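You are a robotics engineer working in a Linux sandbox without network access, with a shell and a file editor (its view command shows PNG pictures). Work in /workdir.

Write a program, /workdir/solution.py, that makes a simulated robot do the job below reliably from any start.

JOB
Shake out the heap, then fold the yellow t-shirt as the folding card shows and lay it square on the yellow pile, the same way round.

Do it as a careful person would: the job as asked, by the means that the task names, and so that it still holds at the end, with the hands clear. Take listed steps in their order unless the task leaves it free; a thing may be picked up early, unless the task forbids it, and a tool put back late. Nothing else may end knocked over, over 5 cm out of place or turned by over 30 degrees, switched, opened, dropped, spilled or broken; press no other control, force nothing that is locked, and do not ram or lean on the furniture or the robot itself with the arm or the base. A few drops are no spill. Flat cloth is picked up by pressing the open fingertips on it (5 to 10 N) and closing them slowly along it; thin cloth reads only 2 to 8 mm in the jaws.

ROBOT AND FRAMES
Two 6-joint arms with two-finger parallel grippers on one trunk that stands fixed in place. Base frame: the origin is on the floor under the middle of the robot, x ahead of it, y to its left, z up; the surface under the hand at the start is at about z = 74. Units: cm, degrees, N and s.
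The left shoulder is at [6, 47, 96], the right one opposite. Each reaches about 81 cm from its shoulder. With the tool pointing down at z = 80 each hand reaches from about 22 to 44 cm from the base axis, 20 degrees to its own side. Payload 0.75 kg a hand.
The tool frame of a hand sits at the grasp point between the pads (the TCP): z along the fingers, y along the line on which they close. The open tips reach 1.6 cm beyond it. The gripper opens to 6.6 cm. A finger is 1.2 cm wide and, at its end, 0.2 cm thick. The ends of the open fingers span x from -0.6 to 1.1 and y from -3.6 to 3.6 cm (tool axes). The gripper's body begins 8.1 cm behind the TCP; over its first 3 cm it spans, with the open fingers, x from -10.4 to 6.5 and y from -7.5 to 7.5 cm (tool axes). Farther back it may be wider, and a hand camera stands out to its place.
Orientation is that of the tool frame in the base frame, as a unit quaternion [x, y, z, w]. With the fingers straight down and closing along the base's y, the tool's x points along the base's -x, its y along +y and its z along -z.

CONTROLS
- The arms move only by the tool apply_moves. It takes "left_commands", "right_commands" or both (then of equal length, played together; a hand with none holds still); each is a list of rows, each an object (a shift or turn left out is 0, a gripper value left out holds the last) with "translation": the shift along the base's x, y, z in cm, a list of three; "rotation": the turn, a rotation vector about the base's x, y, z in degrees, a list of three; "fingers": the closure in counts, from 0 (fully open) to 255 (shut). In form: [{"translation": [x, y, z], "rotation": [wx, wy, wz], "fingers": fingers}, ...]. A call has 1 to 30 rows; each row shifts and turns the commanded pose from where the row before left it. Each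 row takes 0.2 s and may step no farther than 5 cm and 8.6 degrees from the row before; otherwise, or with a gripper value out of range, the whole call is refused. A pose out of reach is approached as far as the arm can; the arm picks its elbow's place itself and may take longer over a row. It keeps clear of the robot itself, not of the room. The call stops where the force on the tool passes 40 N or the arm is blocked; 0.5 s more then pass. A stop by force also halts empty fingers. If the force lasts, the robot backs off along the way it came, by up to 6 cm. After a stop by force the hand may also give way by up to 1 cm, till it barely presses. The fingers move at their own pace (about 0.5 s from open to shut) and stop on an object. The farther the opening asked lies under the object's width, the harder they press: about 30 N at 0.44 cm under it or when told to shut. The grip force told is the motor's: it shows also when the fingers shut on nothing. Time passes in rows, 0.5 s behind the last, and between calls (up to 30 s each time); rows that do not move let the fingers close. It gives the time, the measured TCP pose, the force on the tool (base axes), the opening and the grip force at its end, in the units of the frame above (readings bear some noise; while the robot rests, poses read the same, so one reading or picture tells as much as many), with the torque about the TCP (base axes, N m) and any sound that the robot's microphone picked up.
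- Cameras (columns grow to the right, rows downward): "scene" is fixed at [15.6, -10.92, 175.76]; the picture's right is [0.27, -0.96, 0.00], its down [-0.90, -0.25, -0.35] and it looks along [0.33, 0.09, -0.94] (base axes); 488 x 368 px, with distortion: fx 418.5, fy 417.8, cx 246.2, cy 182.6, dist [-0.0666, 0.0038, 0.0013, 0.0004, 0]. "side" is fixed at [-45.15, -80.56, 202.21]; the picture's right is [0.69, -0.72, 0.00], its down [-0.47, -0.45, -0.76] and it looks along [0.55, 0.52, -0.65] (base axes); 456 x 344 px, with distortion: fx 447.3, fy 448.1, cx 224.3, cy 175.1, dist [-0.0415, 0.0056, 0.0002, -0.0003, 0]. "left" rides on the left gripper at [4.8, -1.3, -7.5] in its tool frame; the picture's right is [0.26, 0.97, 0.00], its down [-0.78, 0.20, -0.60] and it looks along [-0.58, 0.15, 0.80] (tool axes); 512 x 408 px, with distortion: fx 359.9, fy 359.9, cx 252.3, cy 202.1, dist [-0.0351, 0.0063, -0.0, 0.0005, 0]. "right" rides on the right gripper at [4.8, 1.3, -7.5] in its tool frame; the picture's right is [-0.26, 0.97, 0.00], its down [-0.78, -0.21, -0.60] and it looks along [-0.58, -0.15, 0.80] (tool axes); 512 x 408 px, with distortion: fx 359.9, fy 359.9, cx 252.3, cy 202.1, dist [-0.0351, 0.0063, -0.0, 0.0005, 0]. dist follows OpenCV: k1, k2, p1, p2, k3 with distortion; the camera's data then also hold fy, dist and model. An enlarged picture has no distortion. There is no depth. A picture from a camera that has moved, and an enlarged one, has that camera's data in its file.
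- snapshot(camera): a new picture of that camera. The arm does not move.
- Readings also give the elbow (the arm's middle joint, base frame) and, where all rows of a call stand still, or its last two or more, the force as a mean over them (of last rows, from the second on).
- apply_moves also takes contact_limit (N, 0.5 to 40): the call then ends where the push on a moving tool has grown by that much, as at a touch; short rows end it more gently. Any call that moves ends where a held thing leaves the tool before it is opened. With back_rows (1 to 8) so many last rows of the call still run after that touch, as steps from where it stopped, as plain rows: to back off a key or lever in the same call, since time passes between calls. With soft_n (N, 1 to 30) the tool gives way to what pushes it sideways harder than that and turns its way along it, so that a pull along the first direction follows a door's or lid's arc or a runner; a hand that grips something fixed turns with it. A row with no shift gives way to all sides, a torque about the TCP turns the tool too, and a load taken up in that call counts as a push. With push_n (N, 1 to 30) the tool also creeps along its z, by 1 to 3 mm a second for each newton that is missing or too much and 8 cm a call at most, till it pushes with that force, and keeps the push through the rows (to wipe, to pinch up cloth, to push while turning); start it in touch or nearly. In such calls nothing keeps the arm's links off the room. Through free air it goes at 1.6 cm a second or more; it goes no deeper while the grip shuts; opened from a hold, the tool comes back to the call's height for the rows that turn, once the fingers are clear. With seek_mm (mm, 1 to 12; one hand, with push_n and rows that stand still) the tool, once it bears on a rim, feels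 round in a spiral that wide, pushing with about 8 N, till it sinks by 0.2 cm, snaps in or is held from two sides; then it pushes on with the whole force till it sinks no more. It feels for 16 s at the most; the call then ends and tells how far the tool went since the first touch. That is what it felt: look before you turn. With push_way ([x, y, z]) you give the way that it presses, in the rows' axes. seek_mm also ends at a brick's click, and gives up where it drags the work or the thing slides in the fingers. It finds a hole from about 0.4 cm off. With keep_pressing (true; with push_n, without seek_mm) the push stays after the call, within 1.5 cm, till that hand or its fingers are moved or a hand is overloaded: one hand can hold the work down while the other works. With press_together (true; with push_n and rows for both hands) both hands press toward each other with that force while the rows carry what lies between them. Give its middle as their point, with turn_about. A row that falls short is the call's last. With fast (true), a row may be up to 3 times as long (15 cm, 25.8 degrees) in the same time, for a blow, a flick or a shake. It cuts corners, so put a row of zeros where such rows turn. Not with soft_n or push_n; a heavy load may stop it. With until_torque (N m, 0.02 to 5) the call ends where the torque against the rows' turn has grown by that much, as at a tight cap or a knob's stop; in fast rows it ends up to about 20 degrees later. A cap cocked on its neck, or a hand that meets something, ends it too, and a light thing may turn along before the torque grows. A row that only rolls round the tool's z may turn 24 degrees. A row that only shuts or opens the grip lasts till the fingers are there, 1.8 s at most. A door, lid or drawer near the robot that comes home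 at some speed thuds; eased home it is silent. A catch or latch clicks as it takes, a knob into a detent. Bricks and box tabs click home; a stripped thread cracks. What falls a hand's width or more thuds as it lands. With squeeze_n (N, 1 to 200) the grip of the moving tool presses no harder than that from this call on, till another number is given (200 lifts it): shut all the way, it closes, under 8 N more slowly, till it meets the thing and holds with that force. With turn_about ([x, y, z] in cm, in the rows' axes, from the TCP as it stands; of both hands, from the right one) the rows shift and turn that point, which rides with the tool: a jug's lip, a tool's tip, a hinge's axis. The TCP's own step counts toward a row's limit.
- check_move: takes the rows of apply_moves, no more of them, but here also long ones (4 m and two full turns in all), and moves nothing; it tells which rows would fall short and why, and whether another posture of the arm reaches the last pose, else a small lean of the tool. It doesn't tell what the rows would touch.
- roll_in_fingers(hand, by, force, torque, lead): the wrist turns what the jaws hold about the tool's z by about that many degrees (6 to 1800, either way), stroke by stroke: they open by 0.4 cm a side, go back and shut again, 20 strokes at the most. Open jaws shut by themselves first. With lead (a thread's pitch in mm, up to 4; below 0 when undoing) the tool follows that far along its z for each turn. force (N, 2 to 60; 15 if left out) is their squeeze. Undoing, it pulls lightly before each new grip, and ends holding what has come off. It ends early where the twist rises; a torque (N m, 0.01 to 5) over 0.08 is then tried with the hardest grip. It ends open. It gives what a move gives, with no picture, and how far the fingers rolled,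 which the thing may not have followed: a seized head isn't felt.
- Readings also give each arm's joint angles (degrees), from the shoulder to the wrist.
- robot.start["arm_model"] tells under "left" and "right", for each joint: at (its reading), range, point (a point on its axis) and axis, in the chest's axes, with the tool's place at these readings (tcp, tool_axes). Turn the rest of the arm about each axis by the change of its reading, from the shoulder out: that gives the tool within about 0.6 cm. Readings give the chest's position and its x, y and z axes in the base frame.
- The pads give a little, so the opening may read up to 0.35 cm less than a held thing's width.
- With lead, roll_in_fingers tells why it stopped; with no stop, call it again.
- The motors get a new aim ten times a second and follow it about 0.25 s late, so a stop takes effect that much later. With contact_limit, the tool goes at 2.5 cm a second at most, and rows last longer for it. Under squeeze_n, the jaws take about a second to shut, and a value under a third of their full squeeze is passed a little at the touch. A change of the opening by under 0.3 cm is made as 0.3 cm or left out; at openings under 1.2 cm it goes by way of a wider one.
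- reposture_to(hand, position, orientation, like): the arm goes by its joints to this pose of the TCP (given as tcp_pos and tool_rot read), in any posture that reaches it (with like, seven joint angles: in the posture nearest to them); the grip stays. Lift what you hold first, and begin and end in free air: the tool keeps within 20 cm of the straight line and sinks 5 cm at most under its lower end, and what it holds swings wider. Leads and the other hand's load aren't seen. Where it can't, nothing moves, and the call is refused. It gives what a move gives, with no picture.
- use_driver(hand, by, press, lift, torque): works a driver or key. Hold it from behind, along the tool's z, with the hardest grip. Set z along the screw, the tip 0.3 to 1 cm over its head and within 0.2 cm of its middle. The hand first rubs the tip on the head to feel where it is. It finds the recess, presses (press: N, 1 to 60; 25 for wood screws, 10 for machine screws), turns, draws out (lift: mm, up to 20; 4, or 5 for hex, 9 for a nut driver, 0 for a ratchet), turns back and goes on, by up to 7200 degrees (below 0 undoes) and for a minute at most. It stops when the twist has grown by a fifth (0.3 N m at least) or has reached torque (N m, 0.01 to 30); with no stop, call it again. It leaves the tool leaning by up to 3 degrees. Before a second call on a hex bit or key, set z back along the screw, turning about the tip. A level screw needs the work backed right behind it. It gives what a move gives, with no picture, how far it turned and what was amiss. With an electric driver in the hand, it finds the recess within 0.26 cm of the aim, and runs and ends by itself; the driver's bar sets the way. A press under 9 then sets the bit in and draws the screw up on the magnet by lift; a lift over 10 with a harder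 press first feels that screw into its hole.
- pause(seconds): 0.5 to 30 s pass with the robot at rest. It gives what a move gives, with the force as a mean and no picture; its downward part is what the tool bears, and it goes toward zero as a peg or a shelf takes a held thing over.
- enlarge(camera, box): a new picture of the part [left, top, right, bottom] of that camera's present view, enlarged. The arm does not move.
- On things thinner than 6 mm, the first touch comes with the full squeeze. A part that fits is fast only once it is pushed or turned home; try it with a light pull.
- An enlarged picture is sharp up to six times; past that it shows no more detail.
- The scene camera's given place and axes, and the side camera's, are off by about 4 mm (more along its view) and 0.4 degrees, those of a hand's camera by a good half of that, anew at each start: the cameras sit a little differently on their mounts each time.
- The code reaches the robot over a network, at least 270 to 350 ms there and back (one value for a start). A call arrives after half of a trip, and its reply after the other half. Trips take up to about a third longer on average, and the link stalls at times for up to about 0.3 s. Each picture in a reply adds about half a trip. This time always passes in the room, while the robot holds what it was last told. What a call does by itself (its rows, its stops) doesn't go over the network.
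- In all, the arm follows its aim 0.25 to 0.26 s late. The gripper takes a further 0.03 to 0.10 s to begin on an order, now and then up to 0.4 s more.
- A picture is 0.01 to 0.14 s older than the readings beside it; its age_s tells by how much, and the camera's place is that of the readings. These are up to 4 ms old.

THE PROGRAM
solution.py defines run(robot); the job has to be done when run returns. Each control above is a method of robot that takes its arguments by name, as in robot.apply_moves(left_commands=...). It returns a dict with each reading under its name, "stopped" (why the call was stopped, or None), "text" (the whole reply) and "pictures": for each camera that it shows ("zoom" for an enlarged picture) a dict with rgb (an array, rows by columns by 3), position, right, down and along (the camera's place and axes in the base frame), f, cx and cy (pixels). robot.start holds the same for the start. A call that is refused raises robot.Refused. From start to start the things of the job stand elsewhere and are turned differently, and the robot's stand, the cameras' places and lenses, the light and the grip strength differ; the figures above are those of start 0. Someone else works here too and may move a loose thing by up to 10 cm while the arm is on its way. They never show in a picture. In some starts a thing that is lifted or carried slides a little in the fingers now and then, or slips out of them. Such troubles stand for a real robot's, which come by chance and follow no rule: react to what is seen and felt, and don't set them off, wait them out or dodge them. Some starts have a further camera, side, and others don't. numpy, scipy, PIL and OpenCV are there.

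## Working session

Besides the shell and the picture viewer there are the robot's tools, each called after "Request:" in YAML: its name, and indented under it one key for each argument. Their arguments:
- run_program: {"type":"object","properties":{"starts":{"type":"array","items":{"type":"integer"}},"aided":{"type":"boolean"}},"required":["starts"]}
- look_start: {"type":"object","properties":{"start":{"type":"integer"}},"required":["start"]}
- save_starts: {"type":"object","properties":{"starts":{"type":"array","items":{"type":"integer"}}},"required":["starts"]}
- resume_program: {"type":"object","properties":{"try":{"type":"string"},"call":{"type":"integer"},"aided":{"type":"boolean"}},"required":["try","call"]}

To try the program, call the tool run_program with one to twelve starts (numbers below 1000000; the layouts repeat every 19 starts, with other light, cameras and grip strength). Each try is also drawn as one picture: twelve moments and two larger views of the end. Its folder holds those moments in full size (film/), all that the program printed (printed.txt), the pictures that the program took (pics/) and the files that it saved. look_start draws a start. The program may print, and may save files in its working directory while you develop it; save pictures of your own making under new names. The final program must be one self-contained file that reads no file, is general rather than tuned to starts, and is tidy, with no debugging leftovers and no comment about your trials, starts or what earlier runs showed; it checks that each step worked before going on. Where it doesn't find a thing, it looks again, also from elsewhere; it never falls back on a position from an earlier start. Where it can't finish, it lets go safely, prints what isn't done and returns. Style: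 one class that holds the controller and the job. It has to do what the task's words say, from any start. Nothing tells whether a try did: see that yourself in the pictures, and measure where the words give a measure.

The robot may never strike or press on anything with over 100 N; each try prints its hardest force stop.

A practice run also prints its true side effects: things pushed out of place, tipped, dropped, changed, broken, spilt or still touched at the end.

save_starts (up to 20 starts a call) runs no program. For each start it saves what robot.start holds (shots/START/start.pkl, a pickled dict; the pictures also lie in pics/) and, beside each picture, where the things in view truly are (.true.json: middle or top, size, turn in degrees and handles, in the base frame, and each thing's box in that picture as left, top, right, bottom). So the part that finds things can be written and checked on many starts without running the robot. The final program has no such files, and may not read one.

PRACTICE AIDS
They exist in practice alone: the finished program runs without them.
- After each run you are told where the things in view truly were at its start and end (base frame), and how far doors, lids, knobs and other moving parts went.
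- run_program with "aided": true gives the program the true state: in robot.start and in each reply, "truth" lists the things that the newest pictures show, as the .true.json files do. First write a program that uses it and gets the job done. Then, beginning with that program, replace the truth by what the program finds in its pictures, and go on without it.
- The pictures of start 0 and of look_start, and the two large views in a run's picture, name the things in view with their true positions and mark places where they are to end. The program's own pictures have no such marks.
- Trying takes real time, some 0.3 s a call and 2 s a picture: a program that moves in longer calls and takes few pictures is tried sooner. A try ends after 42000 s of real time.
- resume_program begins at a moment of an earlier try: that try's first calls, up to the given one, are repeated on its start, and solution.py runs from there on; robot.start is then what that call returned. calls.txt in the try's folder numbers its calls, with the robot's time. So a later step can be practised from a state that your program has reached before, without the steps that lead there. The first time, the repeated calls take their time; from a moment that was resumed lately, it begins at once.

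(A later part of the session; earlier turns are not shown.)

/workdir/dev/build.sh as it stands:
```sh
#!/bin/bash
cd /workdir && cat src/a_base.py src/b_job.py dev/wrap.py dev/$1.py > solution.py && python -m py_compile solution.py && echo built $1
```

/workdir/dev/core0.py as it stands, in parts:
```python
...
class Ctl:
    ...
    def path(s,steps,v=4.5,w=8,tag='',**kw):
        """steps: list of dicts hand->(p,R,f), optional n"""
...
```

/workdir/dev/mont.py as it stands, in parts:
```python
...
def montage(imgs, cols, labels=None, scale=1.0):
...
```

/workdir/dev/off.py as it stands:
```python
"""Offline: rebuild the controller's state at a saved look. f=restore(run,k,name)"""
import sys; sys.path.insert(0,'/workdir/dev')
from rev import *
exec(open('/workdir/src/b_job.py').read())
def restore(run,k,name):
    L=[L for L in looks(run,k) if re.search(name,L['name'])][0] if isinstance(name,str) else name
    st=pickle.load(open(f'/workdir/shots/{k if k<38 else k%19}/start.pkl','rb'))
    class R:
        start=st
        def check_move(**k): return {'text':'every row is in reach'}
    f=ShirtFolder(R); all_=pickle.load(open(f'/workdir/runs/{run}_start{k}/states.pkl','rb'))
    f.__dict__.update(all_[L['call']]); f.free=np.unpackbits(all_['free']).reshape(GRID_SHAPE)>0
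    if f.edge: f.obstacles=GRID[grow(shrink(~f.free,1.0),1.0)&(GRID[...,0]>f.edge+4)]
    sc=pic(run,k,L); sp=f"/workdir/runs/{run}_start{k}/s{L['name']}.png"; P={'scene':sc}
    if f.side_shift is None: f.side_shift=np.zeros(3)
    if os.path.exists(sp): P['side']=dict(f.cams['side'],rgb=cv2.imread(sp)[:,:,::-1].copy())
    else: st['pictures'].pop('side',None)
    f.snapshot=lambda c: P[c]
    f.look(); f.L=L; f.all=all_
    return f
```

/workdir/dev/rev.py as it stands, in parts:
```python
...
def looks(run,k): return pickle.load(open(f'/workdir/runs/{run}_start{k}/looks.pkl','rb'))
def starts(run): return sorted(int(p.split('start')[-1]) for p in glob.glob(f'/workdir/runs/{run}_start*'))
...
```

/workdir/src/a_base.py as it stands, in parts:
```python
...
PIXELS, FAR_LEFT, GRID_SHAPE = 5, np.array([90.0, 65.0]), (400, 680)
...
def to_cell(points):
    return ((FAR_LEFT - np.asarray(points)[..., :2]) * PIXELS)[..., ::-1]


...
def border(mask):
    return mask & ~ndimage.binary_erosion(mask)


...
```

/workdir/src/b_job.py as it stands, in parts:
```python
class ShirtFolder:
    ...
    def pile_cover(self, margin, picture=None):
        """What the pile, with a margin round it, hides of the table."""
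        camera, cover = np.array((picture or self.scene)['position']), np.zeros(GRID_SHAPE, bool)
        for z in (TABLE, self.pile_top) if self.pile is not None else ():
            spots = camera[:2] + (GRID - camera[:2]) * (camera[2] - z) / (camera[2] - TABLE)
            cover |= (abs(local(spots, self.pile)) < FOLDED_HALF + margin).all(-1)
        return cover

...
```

```bash
cd /workdir; for k in 205 219 238 245 256 265 270 271 273 280 250 263; do echo "$k [$((k%19))] $(grep -aE '^#>|^!!' runs/054_start$k/log.txt | tr '\n' ' ')"; done; cat > tmp/sv.py <<'E'
import sys; sys.path.insert(0,'/workdir/dev')
from off import *
ims=[];lab=[];run=sys.argv[1]
for k in starts(run):
    f=restore(run,k,looks(run,k)[-1]); o=f.view.rgb[:,:,::-1].copy()
    ob=np.zeros(GRID_SHAPE,bool); c=to_cell(f.obstacles).round().astype(int); ob[c[:,1],c[:,0]]=True
    o[border(ob)]=(0,0,255); o[border(f.shirt)]=(255,0,0); o[border(f.pile_cover(0))]=(0,255,0); o[int((90-f.edge)*5),::3]=(0,0,0)
    ims.append(cv2.resize(o[60:380,40:620],None,fx=.95,fy=.95,interpolation=cv2.INTER_AREA)); lab.append(str(k))
cv2.imwrite('tmp/a.png',montage(ims,3,lab,1))
E
python tmp/sv.py 054
```

```text
205 [15] #> calib 22 of 28 resid [0.4, 1.0, 2.2] mm #> edge 19.75 right -44.4 far 65.8 frame [38.5, -26.4, -90.0] area 304 corner off 2.0 pile off [0.5, -0.0] 5.0 shift [0.0, 0.0, 0.0] 
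219 [10] #> calib 22 of 22 resid [0.5, 1.3, 31.9] mm #> edge 19.75 right -45.0 far 72.2 frame [38.5, -27.0, -90.0] area 303 corner off 2.8 pile off [0.6, -0.5] 25.0 shift [-0.1, -0.7, 0.0] 
238 [10] #> calib 22 of 26 resid [0.3, 1.0, 1.9] mm #> edge 19.5 right -44.0 far 70.6 frame [38.5, -26.0, -90.0] area 288 corner off 1.5 pile off [-0.6, 0.3] 24.0 shift [-0.7, 0.4, 0.0] 
245 [17] #> calib 22 of 23 resid [0.5, 1.7, 7.4] mm #> edge 20.0 right -44.6 far 64.8 frame [38.5, -26.6, -90.0] area 284 corner off 1.3 pile off [0.1, -0.4] -10.5 shift [0.4, -0.4, 0.0] 
256 [9] #> calib 22 of 31 resid [0.3, 1.1, 2.2] mm #> edge 30.0 right -54.0 far 76.8 frame [42.3, -34.7, -90.0] area 291 corner off 1.1 pile off [-0.3, -0.4] 6.0 shift [0.0, 0.0, 0.0] 
265 [18] #> calib 22 of 24 resid [0.4, 1.4, 2.3] mm #> edge 24.25 right -38.0 far 68.2 frame [39.2, -23.0, -90.0] area 280 corner off 1.5 pile off [-0.7, 0.6] -23.0 shift [-0.0, 1.1, 0.0] 
270 [4] #> calib 22 of 26 resid [0.4, 1.0, 1.9] mm #> edge 19.4 right -45.4 far 58.8 frame [36.8, -27.4, -90.0] area 297 corner off 1.9 pile off [0.2, -1.1] 4.5 shift [-0.2, -0.6, 0.0] 
271 [5] #> calib 22 of 28 resid [0.4, 1.1, 2.1] mm #> edge 24.75 right -39.2 far 69.4 frame [39.2, -23.0, -90.0] area 301 corner off 1.3 pile off [-0.4, 0.2] -0.5 shift [-0.8, 0.7, 0.0] 
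273 [7] #> calib 22 of 27 resid [0.5, 1.2, 1.5] mm #> edge 29.25 right -33.2 far 81.2 frame [41.8, -18.7, -90.0] area 288 corner off 1.4 pile off [-0.3, 0.5] -11.0 shift [-0.3, 0.7, 0.0] 
280 [14] #> calib 22 of 29 resid [0.5, 1.7, 3.9] mm #> edge 30.25 right -54.2 far 69.8 frame [42.6, -32.9, -90.0] area 295 corner off 2.1 pile off [0.1, -0.1] 6.5 shift [-0.0, -0.6, 0.0] 
250 [3] #> calib 22 of 23 resid [0.6, 1.7, 2.8] mm #> edge 24.75 right -49.2 far 67.6 frame [38.5, -29.9, -90.0] area 292 corner off 1.3 pile off [0.2, 0.2] 4.5 shift [0.2, -0.1, 0.0] 
263 [16] #> calib 22 of 23 resid [0.4, 0.9, 1.6] mm #> edge 24.75 right -35.8 far 62.8 frame [40.2, -21.3, -90.0] area 269 corner off 2.1 pile off [0.2, 0.4] 6.0 shift [1.4, 1.5, 0.0] 
```

View /workdir/tmp/a.png

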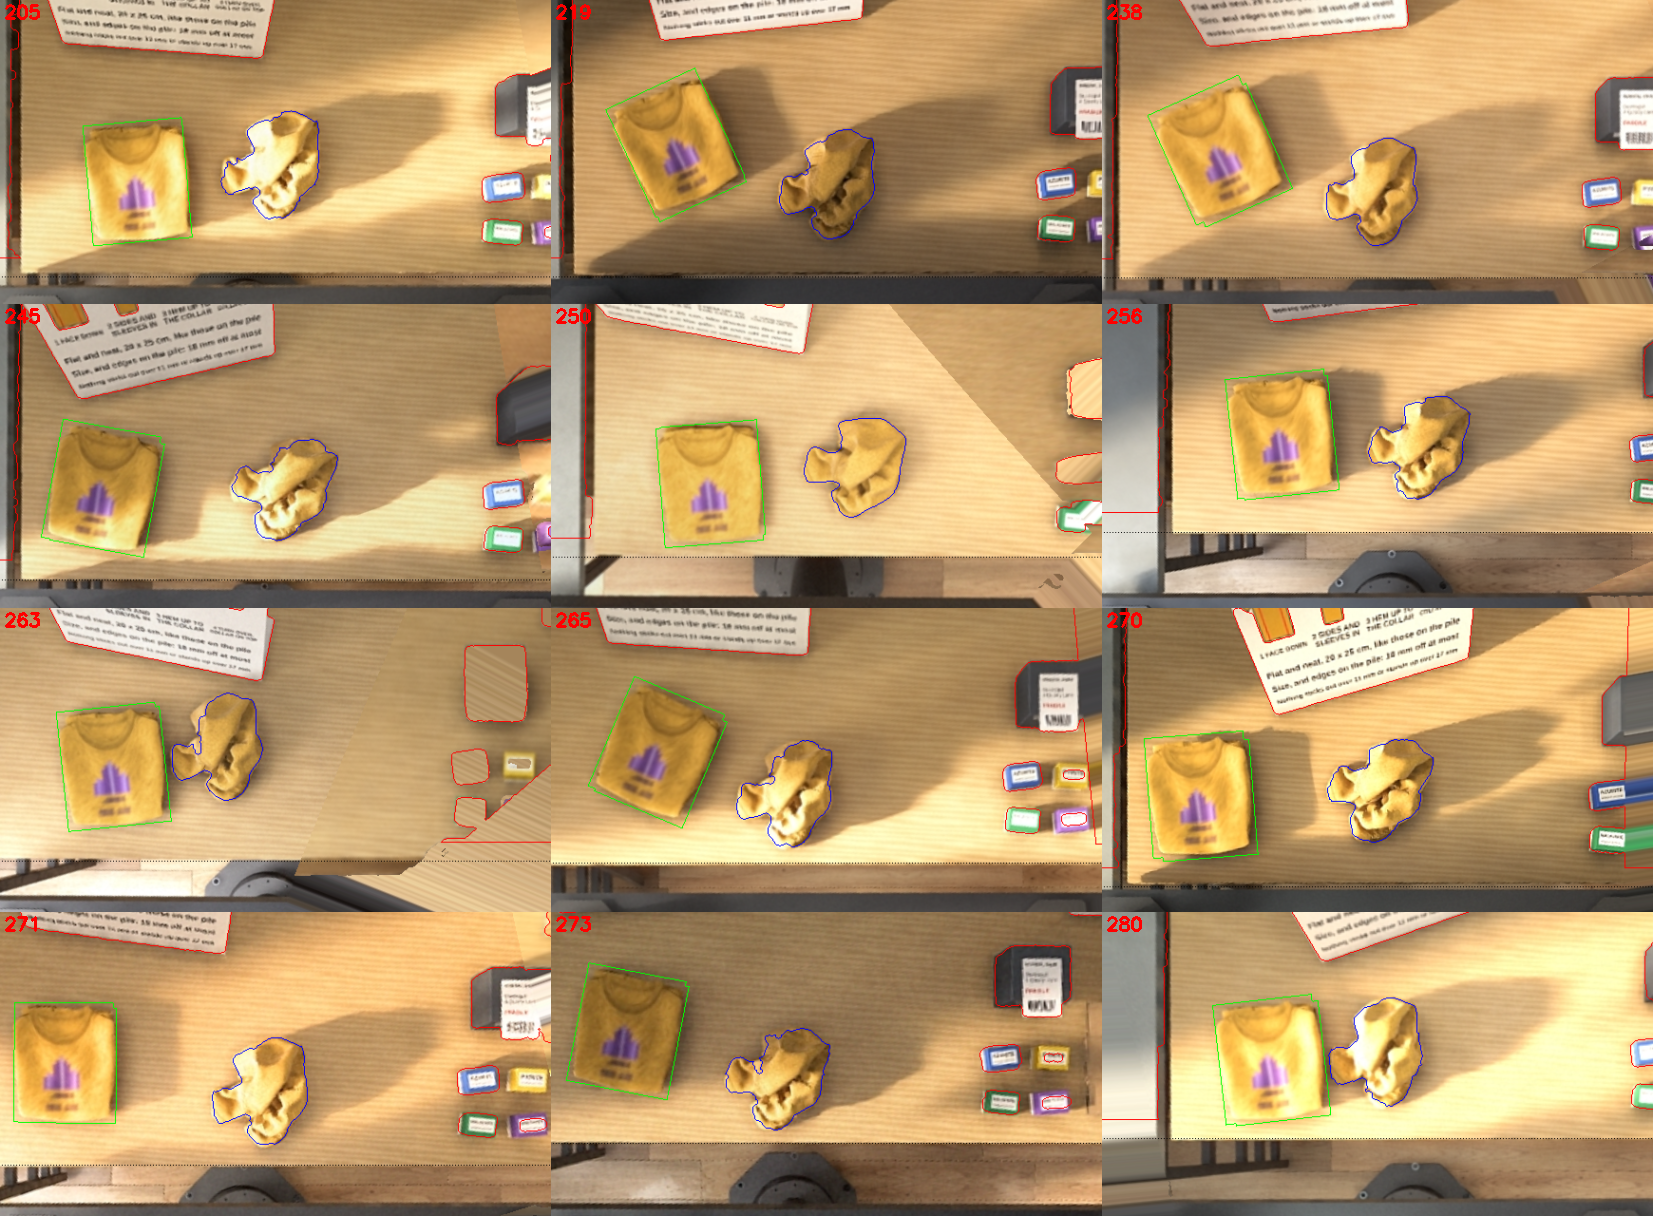

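```bash
cd /workdir; dev/build.sh v5; for f in a_base b_job; do cp src/$f.py dev/${f}_v7.py; done; cp dev/wrap.py dev/wrap_v7.py; timeout 250 python dev/mock2.py 1 >/dev/null 2>&1; grep -a -E '^!!|## ' tmp/mock/start1/log.txt | cut -c1-170
```

```text
built v5
## attempt 0
!! EXPECT the shirt does not lie square on the pile
!! EXPECT the shirt does not lie smooth and face up on the pile
## DONE wall 29 pile off 0.0
```

Request:
run_program:
  starts: [85,212,263,97,205,245,270,280,240,76,77,220]
  aided: true

```text
start 85: the program ran to its end; ended at 625 s after 287 calls; force stops 1, the hardest at 40 N; side effects: club pile was pushed out of place; club tee is still touched; picture: runs/055_start85/film.png
truly, at the start (base frame, cm): yellow t-shirt middle [48.5, -10.9, 77.5], its own corners (two of the hem, then the upper outer ends) [[50.7, -17.1, 74.1], [46.2, -11.8, 74.1], [50.0, -0.4, 74.1], [52.5, -8.7, 74.1]], the middle of its top edge [50.7, -9.4, 81.6], 17% lying open; folded yellow t-shirt middle [50.2, 18.7, 77.1], turned -83.0 degrees; malachite box middle [38.5, -57.6, 75.7], turned -96.0 degrees; folded yellow t-shirt middle [51.4, 19.7, 75.0], turned -86.0 degrees; azurite box middle [47.7, -57.6, 75.7], turned -83.0 degrees
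truly, at the end (base frame, cm): yellow t-shirt middle [46.8, -20.2, 74.6], its own corners (two of the hem, then the upper outer ends) [[38.6, 3.9, 74.7], [56.8, 4.3, 74.2], [70.6, -28.3, 74.1], [45.1, -31.9, 74.8]], the middle of its top edge [45.6, -41.4, 74.2], 72% lying open; folding card middle [84.0, 1.8, 88.5], turned -83.0 degrees; label feeder middle [63.6, -63.0, 77.7], turned -90.0 degrees; azurite box middle [47.7, -57.6, 75.7], turned -83.0 degrees; malachite box middle [38.5, -57.6, 75.7], turned -96.0 degrees
truly, parts that move: brown carton left bottom flap turns from 90 (shut) to 0 (open) degrees: 0 at the start, 0 to 0 on the way, 0 at the end; brown carton front bottom flap turns from 90 (shut) to 0 (open) degrees: 0 at the start, 0 to 0 on the way, 0 at the end; brown carton left wall turns from 90 (shut) to 0 (open) degrees: 2 at the start, 2 to 2 on the way, 2 at the end; brown carton left top flap turns from 90 (shut) to 0 (open) degrees: 0 at the start, 0 to 0 on the way, 0 at the end; brown carton front top flap turns from 90 (shut) to 0 (open) degrees: 0 at the start, 0 to 0 on the way, 0 at the end
A step went wrong: the folded shirt has come open.
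A step went wrong: a move was stopped (stopped in row 3 (left hand): the force on the tool passed its limit at 40 N (the readings are from after the stop); the commanded pose is now the measured one).

start 212: the program ran to its end; ended at 622 s after 288 calls; force stops 0; side effects: club pile was pushed out of place; club tee is still touched; picture: runs/055_start212/film.png
truly, at the start (base frame, cm): yellow t-shirt middle [44.9, -8.4, 77.5], its own corners (two of the hem, then the upper outer ends) [[47.4, -14.4, 74.1], [42.6, -9.3, 74.1], [45.9, 2.2, 74.1], [48.7, -5.9, 74.1]], the middle of its top edge [47.1, -6.7, 81.6], 17% lying open; folded yellow t-shirt middle [40.7, 22.7, 77.1], turned -85.0 degrees; folded yellow t-shirt middle [41.9, 23.5, 75.0], turned -87.0 degrees; azurite box middle [42.7, -52.6, 75.7], turned -83.0 degrees
truly, at the end (base frame, cm): yellow t-shirt middle [46.6, -5.3, 75.3], its own corners (two of the hem, then the upper outer ends) [[35.3, 19.2, 79.2], [59.2, 17.8, 75.1], [69.3, -15.1, 74.3], [45.8, -15.7, 75.1]], the middle of its top edge [43.2, -25.9, 76.7], 73% lying open; folded yellow t-shirt middle [37.7, 37.5, 77.1], turned -75.0 degrees; folded yellow t-shirt middle [38.9, 38.1, 75.0], turned -77.0 degrees; azurite box middle [42.7, -52.6, 75.7], turned -83.0 degrees; label feeder middle [58.6, -58.0, 77.7], turned -90.0 degrees
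A step went wrong: the hem did not fold to the right size.
A step went wrong: the shirt stays rumpled.

start 263: the program ran to its end; ended at 395 s after 202 calls; force stops 0; side effects: none; picture: runs/055_start263/film.png
truly, at the start (base frame, cm): yellow t-shirt middle [49.2, 9.1, 77.5], its own corners (two of the hem, then the upper outer ends) [[53.4, 4.1, 74.1], [47.3, 7.5, 74.1], [46.9, 19.4, 74.1], [52.1, 12.6, 74.1]], the middle of its top edge [50.8, 11.3, 81.6], 17% lying open; folded yellow t-shirt middle [44.1, 31.8, 77.1], turned -83.0 degrees; folded yellow t-shirt middle [45.3, 32.7, 75.0], turned -86.0 degrees; malachite box middle [33.5, -42.6, 75.7], turned -96.0 degrees; azurite box middle [42.7, -42.6, 75.7], turned -83.0 degrees; folding card middle [73.7, 20.7, 88.5], turned -101.0 degrees
truly, at the end (base frame, cm): yellow t-shirt middle [43.7, 31.9, 79.6], its own corners (two of the hem, then the upper outer ends) [[52.1, 33.8, 79.3], [54.2, 22.6, 79.2], [45.8, 33.8, 79.3], [46.9, 29.3, 79.1]], the middle of its top edge [55.5, 31.9, 78.3], 28% lying open; brown carton left bottom flap middle [35.0, -68.5, 74.8], turned to 0.0 degrees (shut 90.0, open 0.0); brown carton front bottom flap middle [34.6, -72.0, 74.2], turned to 0.0 degrees (shut 90.0, open 0.0); amethyst box middle [33.5, -52.8, 75.7], turned -85.0 degrees; brown carton back bottom flap middle [34.6, -86.0, 75.1], turned to 0.0 degrees (shut 90.0, open 0.0); brown carton left wall middle [43.0, -68.5, 74.8], turned to 2.0 degrees (shut 90.0, open 0.0); brown carton middle [43.0, -72.0, 74.2], turned -90.0 degrees; pyrite box middle [42.7, -52.8, 75.7], turned -93.0 degrees; brown carton back wall middle [43.0, -86.0, 75.1], turned to 178.0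 degrees (shut 90.0, open 0.0); malachite box middle [33.5, -42.6, 75.7], turned -96.0 degrees; brown carton left top flap middle [51.0, -68.5, 74.8], turned to 0.0 degrees (shut 90.0, open 0.0)
truly, parts that move: brown carton left wall turns from 90 (shut) to 0 (open) degrees: 2 at the start, 2 to 2 on the way, 2 at the end; brown carton left top flap turns from 90 (shut) to 0 (open) degrees: 0 at the start, 0 to 0 on the way, 0 at the end; brown carton left bottom flap turns from 90 (shut) to 0 (open) degrees: 0 at the start, 0 to 0 on the way, 0 at the end; brown carton front bottom flap turns from 90 (shut) to 0 (open) degrees: 0 at the start, 0 to 0 on the way, 0 at the end; brown carton back bottom flap turns from 90 (shut) to 0 (open) degrees: 0 at the start, 0 to 0 on the way, 0 at the end; brown carton back wall turns from 90 (shut) to 0 (open) degrees: 178 at the start, 178 to 178 on the way, 178 at the end

start 97: the program ran to its end; ended at 424 s after 212 calls; force stops 0; side effects: none; picture: runs/055_start97/film.png
truly, at the start (base frame, cm): yellow t-shirt middle [42.2, -2.9, 77.5], its own corners (two of the hem, then the upper outer ends) [[42.4, -9.4, 74.1], [39.8, -3.0, 74.1], [46.9, 6.6, 74.1], [46.7, -2.0, 74.1]], the middle of its top edge [44.8, -2.2, 81.6], 17% lying open; folded yellow t-shirt middle [51.1, 27.2, 77.1], turned -73.0 degrees; folded yellow t-shirt middle [52.0, 28.5, 75.0], turned -75.0 degrees; folding card middle [80.8, 4.2, 88.5], turned -105.0 degrees
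truly, at the end (base frame, cm): yellow t-shirt middle [49.8, 27.8, 79.3], its own corners (two of the hem, then the upper outer ends) [[57.2, 34.0, 79.1], [62.8, 27.0, 79.0], [51.0, 29.1, 78.6], [50.5, 25.3, 79.1]], the middle of its top edge [60.9, 32.1, 78.6], 28% lying open; amethyst box middle [33.5, -62.8, 75.7], turned -85.0 degrees; malachite box middle [33.5, -52.6, 75.7], turned -96.0 degrees; brown carton left bottom flap middle [35.0, -78.5, 74.8], turned to 0.0 degrees (shut 90.0, open 0.0); brown carton front bottom flap middle [34.6, -82.0, 74.2], turned to 0.0 degrees (shut 90.0, open 0.0); pyrite box middle [42.7, -62.8, 75.7], turned -93.0 degrees; azurite box middle [42.7, -52.6, 75.7], turned -83.0 degrees; brown carton left wall middle [43.0, -78.5, 74.8], turned to 2.0 degrees (shut 90.0, open 0.0); brown carton middle [43.0, -82.0, 74.2], turned -90.0 degrees; brown carton back bottom flap middle [34.6, -96.0, 75.1], turned to 0.0 degrees (shut 90.0, open 0.0)
truly, parts that move: brown carton left bottom flap turns from 90 (shut) to 0 (open) degrees: 0 at the start, 0 to 0 on the way, 0 at the end; brown carton front bottom flap turns from 90 (shut) to 0 (open) degrees: 0 at the start, 0 to 0 on the way, 0 at the end; brown carton left wall turns from 90 (shut) to 0 (open) degrees: 2 at the start, 2 to 2 on the way, 2 at the end; brown carton left top flap turns from 90 (shut) to 0 (open) degrees: 0 at the start, 0 to 0 on the way, 0 at the end; brown carton back bottom flap turns from 90 (shut) to 0 (open) degrees: 0 at the start, 0 to 0 on the way, 0 at the end

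start 205: the program ran to its end; ended at 509 s after 221 calls; force stops 0; side effects: club tee is still touched; picture: runs/055_start205/film.png
truly, at the start (base frame, cm): yellow t-shirt middle [42.9, -1.2, 77.5], its own corners (two of the hem, then the upper outer ends) [[46.5, -6.6, 74.1], [40.9, -2.5, 74.1], [41.9, 9.4, 74.1], [46.2, 2.0, 74.1]], the middle of its top edge [44.8, 0.8, 81.6], 17% lying open; folded yellow t-shirt middle [38.8, 27.7, 77.1], turned -84.0 degrees; folded yellow t-shirt middle [40.0, 28.6, 75.0], turned -87.0 degrees; folding card middle [73.7, 22.4, 88.5], turned -95.0 degrees
truly, at the end (base frame, cm): yellow t-shirt middle [45.7, -13.2, 113.7], its own corners (two of the hem, then the upper outer ends) [[46.7, -38.1, 123.2], [48.1, -23.1, 99.5], [47.0, 8.7, 113.0], [47.7, -18.2, 94.4]], the middle of its top edge [44.4, 5.1, 110.4], 18% lying open
truly, parts that move: brown carton left bottom flap turns from 90 (shut) to 0 (open) degrees: 0 at the start, 0 to 0 on the way, 0 at the end; brown carton left wall turns from 90 (shut) to 0 (open) degrees: 2 at the start, 2 to 2 on the way, 2 at the end; brown carton left top flap turns from 90 (shut) to 0 (open) degrees: 0 at the start, 0 to 0 on the way, 0 at the end; brown carton back wall turns from 90 (shut) to 0 (open) degrees: 178 at the start, 178 to 178 on the way, 178 at the end; brown carton back bottom flap turns from 90 (shut) to 0 (open) degrees: 0 at the start, 0 to 0 on the way, 0 at the end; brown carton front bottom flap turns from 90 (shut) to 0 (open) degrees: 0 at the start, 0 to 0 on the way, 0 at the end
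A step went wrong: the shirt slipped from the fingers.

start 245: the program ran to its end; ended at 572 s after 258 calls; force stops 0; side effects: none; picture: runs/055_start245/film.png
truly, at the start (base frame, cm): yellow t-shirt middle [39.3, -3.4, 77.5], its own corners (two of the hem, then the upper outer ends) [[41.0, -9.7, 74.1], [36.9, -4.0, 74.1], [41.8, 6.9, 74.1], [43.5, -1.5, 74.1]], the middle of its top edge [41.7, -2.1, 81.6], 17% lying open; folded yellow t-shirt middle [38.4, 34.9, 77.1], turned -100.0 degrees; folded yellow t-shirt middle [39.4, 34.5, 75.0], turned -103.0 degrees; folding card middle [69.3, 21.8, 88.5], turned -77.0 degrees
truly, at the end (base frame, cm): yellow t-shirt middle [41.0, -16.9, 74.7], its own corners (two of the hem, then the upper outer ends) [[37.4, 7.8, 75.1], [54.5, 4.9, 75.9], [62.8, -29.9, 74.1], [40.6, -27.9, 75.7]], the middle of its top edge [35.5, -37.4, 74.2], 71% lying open; malachite box middle [28.5, -47.6, 75.7], turned -96.0 degrees; azurite box middle [37.7, -47.6, 75.7], turned -83.0 degrees; amethyst box middle [28.5, -57.8, 75.7], turned -85.0 degrees; pyrite box middle [37.7, -57.8, 75.7], turned -93.0 degrees; folded yellow t-shirt middle [37.9, 35.9, 77.1], turned -95.0 degrees; folded yellow t-shirt middle [38.9, 35.2, 75.0], turned -97.0 degrees; label feeder middle [53.6, -53.0, 77.7], turned -90.0 degrees; folding card middle [69.3, 21.8, 88.5], turned -77.0 degrees; brown carton left bottom flap middle [30.0, -73.5, 74.8], turned to 0.0 degrees (shut 90.0, open 0.0); brown carton left wall middle [38.0, -73.5, 74.8], turned to 2.0 degrees (shut 90.0, open 0.0); brown carton front bottom flap middle [29.6, -77.0, 74.2], turned to 0.0 degrees (shut 90.0, open 0.0)
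truly, parts that move: brown carton left bottom flap turns from 90 (shut) to 0 (open) degrees: 0 at the start, 0 to 0 on the way, 0 at the end; brown carton front bottom flap turns from 90 (shut) to 0 (open) degrees: 0 at the start, 0 to 0 on the way, 0 at the end; brown carton left wall turns from 90 (shut) to 0 (open) degrees: 2 at the start, 2 to 2 on the way, 2 at the end; brown carton back bottom flap turns from 90 (shut) to 0 (open) degrees: 0 at the start, 0 to 0 on the way, 0 at the end; brown carton left top flap turns from 90 (shut) to 0 (open) degrees: 0 at the start, 0 to 0 on the way, 0 at the end; brown carton back wall turns from 90 (shut) to 0 (open) degrees: 178 at the start, 178 to 178 on the way, 178 at the end
A step went wrong: the folded shirt has come open.

start 270: the program ran to its end; ended at 377 s after 204 calls; force stops 0; side effects: none; picture: runs/055_start270/film.png
truly, at the start (base frame, cm): yellow t-shirt middle [39.3, -1.8, 77.5], its own corners (two of the hem, then the upper outer ends) [[40.6, -8.1, 74.1], [36.9, -2.3, 74.1], [42.3, 8.4, 74.1], [43.6, -0.1, 74.1]], the middle of its top edge [41.7, -0.6, 81.6], 17% lying open; folded yellow t-shirt middle [37.4, 36.3, 77.1], turned -85.0 degrees; folded yellow t-shirt middle [38.6, 37.1, 75.0], turned -87.0 degrees; folding card middle [67.6, 3.1, 88.5], turned -74.0 degrees
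truly, at the end (base frame, cm): yellow t-shirt middle [36.4, 37.2, 79.5], its own corners (two of the hem, then the upper outer ends) [[44.9, 37.4, 78.8], [48.3, 33.4, 79.0], [38.1, 37.2, 78.7], [37.9, 34.7, 79.1]], the middle of its top edge [47.9, 39.5, 79.7], 26% lying open; amethyst box middle [28.5, -57.8, 75.7], turned -85.0 degrees; brown carton left bottom flap middle [30.0, -73.5, 74.8], turned to 0.0 degrees (shut 90.0, open 0.0); brown carton front bottom flap middle [29.6, -77.0, 74.2], turned to 0.0 degrees (shut 90.0, open 0.0); malachite box middle [28.5, -47.6, 75.7], turned -96.0 degrees; pyrite box middle [37.7, -57.8, 75.7], turned -93.0 degrees; brown carton left wall middle [38.0, -73.5, 74.8], turned to 2.0 degrees (shut 90.0, open 0.0); brown carton middle [38.0, -77.0, 74.2], turned -90.0 degrees; azurite box middle [37.7, -47.6, 75.7], turned -83.0 degrees; brown carton back bottom flap middle [29.7, -91.0, 75.1], turned to 0.0 degrees (shut 90.0, open 0.0); brown carton left top flap middle [46.0, -73.5, 74.8], turned to 0.0 degrees (shut 90.0, open 0.0); folded yellow t-shirt middle [39.0, 36.9, 77.1], turned -86.0 degrees; brown carton front top flap middle [46.4, -77.0, 74.2], turned to 0.0 degrees (shut 90.0, open 0.0); brown carton back wall middle [38.0, -91.0, 75.1], turned to 178.0 degrees (shut 90.0, open 0.0); folded yellow t-shirt middle [40.1, 37.0, 75.0], turned -88.0 degrees
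truly, parts that move: brown carton left bottom flap turns from 90 (shut) to 0 (open) degrees: 0 at the start, 0 to 0 on the way, 0 at the end; brown carton front bottom flap turns from 90 (shut) to 0 (open) degrees: 0 at the start, 0 to 0 on the way, 0 at the end; brown carton left wall turns from 90 (shut) to 0 (open) degrees: 2 at the start, 2 to 2 on the way, 2 at the end; brown carton back bottom flap turns from 90 (shut) to 0 (open) degrees: 0 at the start, 0 to 0 on the way, 0 at the end; brown carton left top flap turns from 90 (shut) to 0 (open) degrees: 0 at the start, 0 to 0 on the way, 0 at the end; brown carton front top flap turns from 90 (shut) to 0 (open) degrees: 0 at the start, 0 to 0 on the way, 0 at the end; brown carton back wall turns from 90 (shut) to 0 (open) degrees: 178 at the start, 178 to 178 on the way, 178 at the end

start 280: the program ran to its end; ended at 955 s after 463 calls; force stops 4, the hardest at 47 N; side effects: club tee is still touched; picture: runs/055_start280/film.png
truly, at the start (base frame, cm): yellow t-shirt middle [48.4, -2.7, 77.5], its own corners (two of the hem, then the upper outer ends) [[52.3, -7.9, 74.1], [46.4, -4.1, 74.1], [46.8, 7.8, 74.1], [51.5, 0.6, 74.1]], the middle of its top edge [50.1, -0.6, 81.6], 17% lying open; folded yellow t-shirt middle [46.1, 20.3, 77.1], turned -83.0 degrees; folded yellow t-shirt middle [47.3, 21.4, 75.0], turned -85.0 degrees
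truly, at the end (base frame, cm): yellow t-shirt middle [47.8, -16.1, 108.6], its own corners (two of the hem, then the upper outer ends) [[47.3, 6.4, 121.9], [42.0, -4.4, 111.6], [47.6, -40.0, 123.8], [48.2, -4.6, 86.9]], the middle of its top edge [49.2, -30.2, 98.4], 21% lying open
truly, parts that move: brown carton left bottom flap turns from 90 (shut) to 0 (open) degrees: 0 at the start, 0 to 0 on the way, 0 at the end; brown carton front bottom flap turns from 90 (shut) to 0 (open) degrees: 0 at the start, 0 to 0 on the way, 0 at the end; brown carton left wall turns from 90 (shut) to 0 (open) degrees: 2 at the start, 2 to 2 on the way, 2 at the end; brown carton left top flap turns from 90 (shut) to 0 (open) degrees: 0 at the start, 0 to 0 on the way, 0 at the end
A step went wrong: a move was stopped (stopped in row 6 (right hand): the force on the tool passed its limit at 40 N (the readings are from after the stop); the commanded pose is now the measured one).
A step went wrong: a move was stopped (stopped in row 6 (left hand): the force on the tool passed its limit at 47 N (the readings are from after the stop); the commanded pose is now the measured one).
A step went wrong: the fingers did not catch the cloth.
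A step went wrong: the fingers did not catch the cloth.
A step went wrong: the fingers did not catch the cloth.
A step went wrong: the fingers did not catch the cloth.
A step went wrong: the fingers did not catch the cloth.
A step went wrong: the fingers did not catch the cloth.

start 240: the program ran to its end; ended at 383 s after 195 calls; force stops 0; side effects: none; picture: runs/055_start240/film.png
truly, at the start (base frame, cm): yellow t-shirt middle [43.2, 12.0, 77.5], its own corners (two of the hem, then the upper outer ends) [[46.9, 6.6, 74.1], [41.2, 10.6, 74.1], [42.0, 22.5, 74.1], [46.5, 15.2, 74.1]], the middle of its top edge [45.0, 14.0, 81.6], 17% lying open; folded yellow t-shirt middle [39.4, 39.2, 77.1], turned -90.0 degrees; folded yellow t-shirt middle [40.3, 39.5, 75.0], turned -93.0 degrees; folding card middle [70.9, 28.2, 88.5], turned -97.0 degrees; malachite box middle [28.5, -37.6, 75.7], turned -96.0 degrees; azurite box middle [37.7, -37.6, 75.7], turned -83.0 degrees
truly, at the end (base frame, cm): yellow t-shirt middle [37.9, 38.6, 79.5], its own corners (two of the hem, then the upper outer ends) [[45.7, 41.3, 78.7], [50.4, 34.2, 79.7], [38.9, 41.2, 78.7], [37.8, 34.7, 80.4]], the middle of its top edge [48.8, 39.8, 80.1], 27% lying open; brown carton left bottom flap middle [30.0, -63.5, 74.8], turned to 0.0 degrees (shut 90.0, open 0.0); brown carton front bottom flap middle [29.6, -67.0, 74.2], turned to 0.0 degrees (shut 90.0, open 0.0); brown carton back bottom flap middle [29.6, -81.0, 75.1], turned to 0.0 degrees (shut 90.0, open 0.0); brown carton left wall middle [38.0, -63.5, 74.8], turned to 2.0 degrees (shut 90.0, open 0.0); amethyst box middle [28.5, -47.8, 75.7], turned -85.0 degrees; brown carton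 back wall middle [38.0, -81.0, 75.1], turned to 178.0 degrees (shut 90.0, open 0.0); pyrite box middle [37.7, -47.8, 75.7], turned -93.0 degrees; brown carton left top flap middle [46.0, -63.5, 74.8], turned to 0.0 degrees (shut 90.0, open 0.0); folded yellow t-shirt middle [38.9, 38.9, 77.1], turned -82.0 degrees; brown carton front top flap middle [46.4, -67.0, 74.2], turned to 0.0 degrees (shut 90.0, open 0.0); folded yellow t-shirt middle [40.2, 39.2, 75.0], turned -84.0 degrees; malachite box middle [28.5, -37.6, 75.7], turned -96.0 degrees; brown carton back top flap middle [46.4, -81.0, 75.1], turned to 0.0 degrees (shut 90.0, open 0.0)
truly, parts that move: brown carton left top flap turns from 90 (shut) to 0 (open) degrees: 0 at the start, 0 to 0 on the way, 0 at the end; brown carton front top flap turns from 90 (shut) to 0 (open) degrees: 0 at the start, 0 to 0 on the way, 0 at the end; brown carton left bottom flap turns from 90 (shut) to 0 (open) degrees: 0 at the start, 0 to 0 on the way, 0 at the end; brown carton left wall turns from 90 (shut) to 0 (open) degrees: 2 at the start, 2 to 2 on the way, 2 at the end; brown carton back wall turns from 90 (shut) to 0 (open) degrees: 178 at the start, 178 to 178 on the way, 178 at the end; brown carton back top flap turns from 90 (shut) to 0 (open) degrees: 0 at the start, 0 to 0 on the way, 0 at the end; brown carton front bottom flap turns from 90 (shut) to 0 (open) degrees: 0 at the start, 0 to 0 on the way, 0 at the end; brown carton back bottom flap turns from 90 (shut) to 0 (open) degrees: 0 at the start, 0 to 0 on the way, 0 at the end

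start 76: the program ran to its end; ended at 534 s after 368 calls; force stops 0; side effects: club tee on the floor; picture: runs/055_start76/film.png
truly, at the start (base frame, cm): yellow t-shirt middle [40.8, -9.1, 77.5], its own corners (two of the hem, then the upper outer ends) [[42.4, -15.5, 74.1], [38.4, -9.7, 74.1], [43.3, 1.2, 74.1], [45.0, -7.3, 74.1]], the middle of its top edge [43.2, -7.9, 81.6], 17% lying open; folded yellow t-shirt middle [40.5, 24.6, 77.1], turned -85.0 degrees; folded yellow t-shirt middle [41.7, 25.4, 75.0], turned -88.0 degrees; folding card middle [73.0, 14.4, 88.5], turned -95.0 degrees
truly, at the end (base frame, cm): yellow t-shirt middle [24.2, 6.5, 5.0], its own corners (two of the hem, then the upper outer ends) [[23.1, -5.8, 4.8], [24.5, -3.2, 1.4], [16.4, 8.8, 4.9], [26.8, -0.4, 0.1]], the middle of its top edge [22.6, 8.8, 2.8], 17% lying open; amethyst box middle [33.5, -62.8, 75.7], turned -85.0 degrees; malachite box middle [33.5, -52.6, 75.7], turned -96.0 degrees; brown carton left bottom flap middle [35.0, -78.5, 74.8], turned to 0.0 degrees (shut 90.0, open 0.0)
truly, parts that move: brown carton left wall turns from 90 (shut) to 0 (open) degrees: 2 at the start, 2 to 2 on the way, 2 at the end; brown carton left bottom flap turns from 90 (shut) to 0 (open) degrees: 0 at the start, 0 to 0 on the way, 0 at the end; brown carton front bottom flap turns from 90 (shut) to 0 (open) degrees: 0 at the start, 0 to 0 on the way, 0 at the end; brown carton left top flap turns from 90 (shut) to 0 (open) degrees: 0 at the start, 0 to 0 on the way, 0 at the end; brown carton back bottom flap turns from 90 (shut) to 0 (open) degrees: 0 at the start, 0 to 0 on the way, 0 at the end
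A step went wrong: the shirt is not to be seen.
A step went wrong: the shirt is not to be seen.
A step went wrong: the shirt is not to be seen.
A step went wrong: the shirt is not to be seen.
A step went wrong: the shirt is not to be seen.
A step went wrong: the shirt is not to be seen.
A step went wrong: the shirt is not to be seen.
A step went wrong: the shirt is not to be seen.
A step went wrong: the shirt is not to be seen.
A step went wrong: the shirt is not to be seen.
A step went wrong: the shirt is not to be seen.

start 77: the program ran to its end; ended at 595 s after 284 calls; force stops 0; side effects: club pile was pushed out of place; club tee is still touched; picture: runs/055_start77/film.png
truly, at the start (base frame, cm): yellow t-shirt middle [46.6, -0.7, 77.5], its own corners (two of the hem, then the upper outer ends) [[51.2, -5.3, 74.1], [44.9, -2.4, 74.1], [43.4, 9.5, 74.1], [49.2, 3.1, 74.1]], the middle of its top edge [48.0, 1.6, 81.6], 17% lying open; folded yellow t-shirt middle [46.7, 21.5, 77.1], turned -80.0 degrees; folded yellow t-shirt middle [47.8, 22.8, 75.0], turned -83.0 degrees; malachite box middle [33.5, -52.6, 75.7], turned -96.0 degrees; azurite box middle [42.7, -52.6, 75.7], turned -83.0 degrees
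truly, at the end (base frame, cm): yellow t-shirt middle [37.5, -20.5, 75.9], its own corners (two of the hem, then the upper outer ends) [[51.9, -7.2, 74.2], [39.2, -35.3, 74.6], [36.3, -16.7, 75.7], [34.8, -8.7, 74.6]], the middle of its top edge [37.2, -24.0, 76.2], 25% lying open; folded yellow t-shirt middle [38.0, 23.7, 77.1], turned -93.0 degrees; folded yellow t-shirt middle [39.4, 23.4, 75.0], turned -93.0 degrees; azurite box middle [42.7, -52.6, 75.7], turned -83.0 degrees; folding card middle [75.6, 23.5, 88.5], turned -104.0 degrees
truly, parts that move: brown carton left bottom flap turns from 90 (shut) to 0 (open) degrees: 0 at the start, 0 to 0 on the way, 0 at the end; brown carton front bottom flap turns from 90 (shut) to 0 (open) degrees: 0 at the start, 0 to 0 on the way, 0 at the end; brown carton left wall turns from 90 (shut) to 0 (open) degrees: 2 at the start, 2 to 2 on the way, 2 at the end; brown carton left top flap turns from 90 (shut) to 0 (open) degrees: 0 at the start, 0 to 0 on the way, 0 at the end; brown carton back bottom flap turns from 90 (shut) to 0 (open) degrees: 0 at the start, 0 to 0 on the way, 0 at the end; brown carton front top flap turns from 90 (shut) to 0 (open) degrees: 0 at the start, 0 to 0 on the way, 0 at the end
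A step went wrong: the shirt does not lie smooth and face up on the pile.
A step went wrong: a move was stopped (stopped in row 5 (left hand): the held thing left the tool; the commanded pose is now the measured one).

start 220: the program ran to its end; ended at 607 s after 290 calls; force stops 0; side effects: none; picture: runs/055_start220/film.png
truly, at the start (base frame, cm): yellow t-shirt middle [46.3, -10.3, 77.5], its own corners (two of the hem, then the upper outer ends) [[48.3, -16.5, 74.1], [44.0, -11.0, 74.1], [48.2, 0.2, 74.1], [50.4, -8.1, 74.1]], the middle of its top edge [48.6, -8.8, 81.6], 17% lying open; folded yellow t-shirt middle [44.8, 21.5, 77.1], turned -81.0 degrees; folded yellow t-shirt middle [46.0, 22.7, 75.0], turned -84.0 degrees; azurite box middle [42.7, -62.6, 75.7], turned -83.0 degrees; malachite box middle [33.5, -62.6, 75.7], turned -96.0 degrees; label feeder middle [58.6, -68.0, 77.7], turned -90.0 degrees; folding card middle [76.3, 7.4, 88.5], turned -70.0 degrees; pyrite box middle [42.7, -72.8, 75.7], turned -93.0 degrees; amethyst box middle [33.5, -72.8, 75.7], turned -85.0 degrees
truly, at the end (base frame, cm): yellow t-shirt middle [42.3, 20.5, 79.4], its own corners (two of the hem, then the upper outer ends) [[52.2, 26.8, 79.2], [54.4, 19.2, 79.1], [45.0, 20.0, 79.0], [42.1, 17.9, 79.7]], the middle of its top edge [50.9, 19.9, 78.7], 27% lying open; malachite box middle [33.5, -62.6, 75.7], turned -96.0 degrees; amethyst box middle [33.5, -72.8, 75.7], turned -85.0 degrees; azurite box middle [42.7, -62.6, 75.7], turned -83.0 degrees; pyrite box middle [42.7, -72.8, 75.7], turned -93.0 degrees; brown carton left bottom flap middle [35.0, -88.5, 74.8], turned to 0.0 degrees (shut 90.0, open 0.0); brown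 carton front bottom flap middle [34.6, -92.0, 74.2], turned to 0.0 degrees (shut 90.0, open 0.0); brown carton left wall middle [43.0, -88.5, 74.8], turned to 2.0 degrees (shut 90.0, open 0.0)
truly, parts that move: brown carton left bottom flap turns from 90 (shut) to 0 (open) degrees: 0 at the start, 0 to 0 on the way, 0 at the end; brown carton front bottom flap turns from 90 (shut) to 0 (open) degrees: 0 at the start, 0 to 0 on the way, 0 at the end; brown carton left wall turns from 90 (shut) to 0 (open) degrees: 2 at the start, 2 to 2 on the way, 2 at the end
A step went wrong: the shirt stays rumpled.
```

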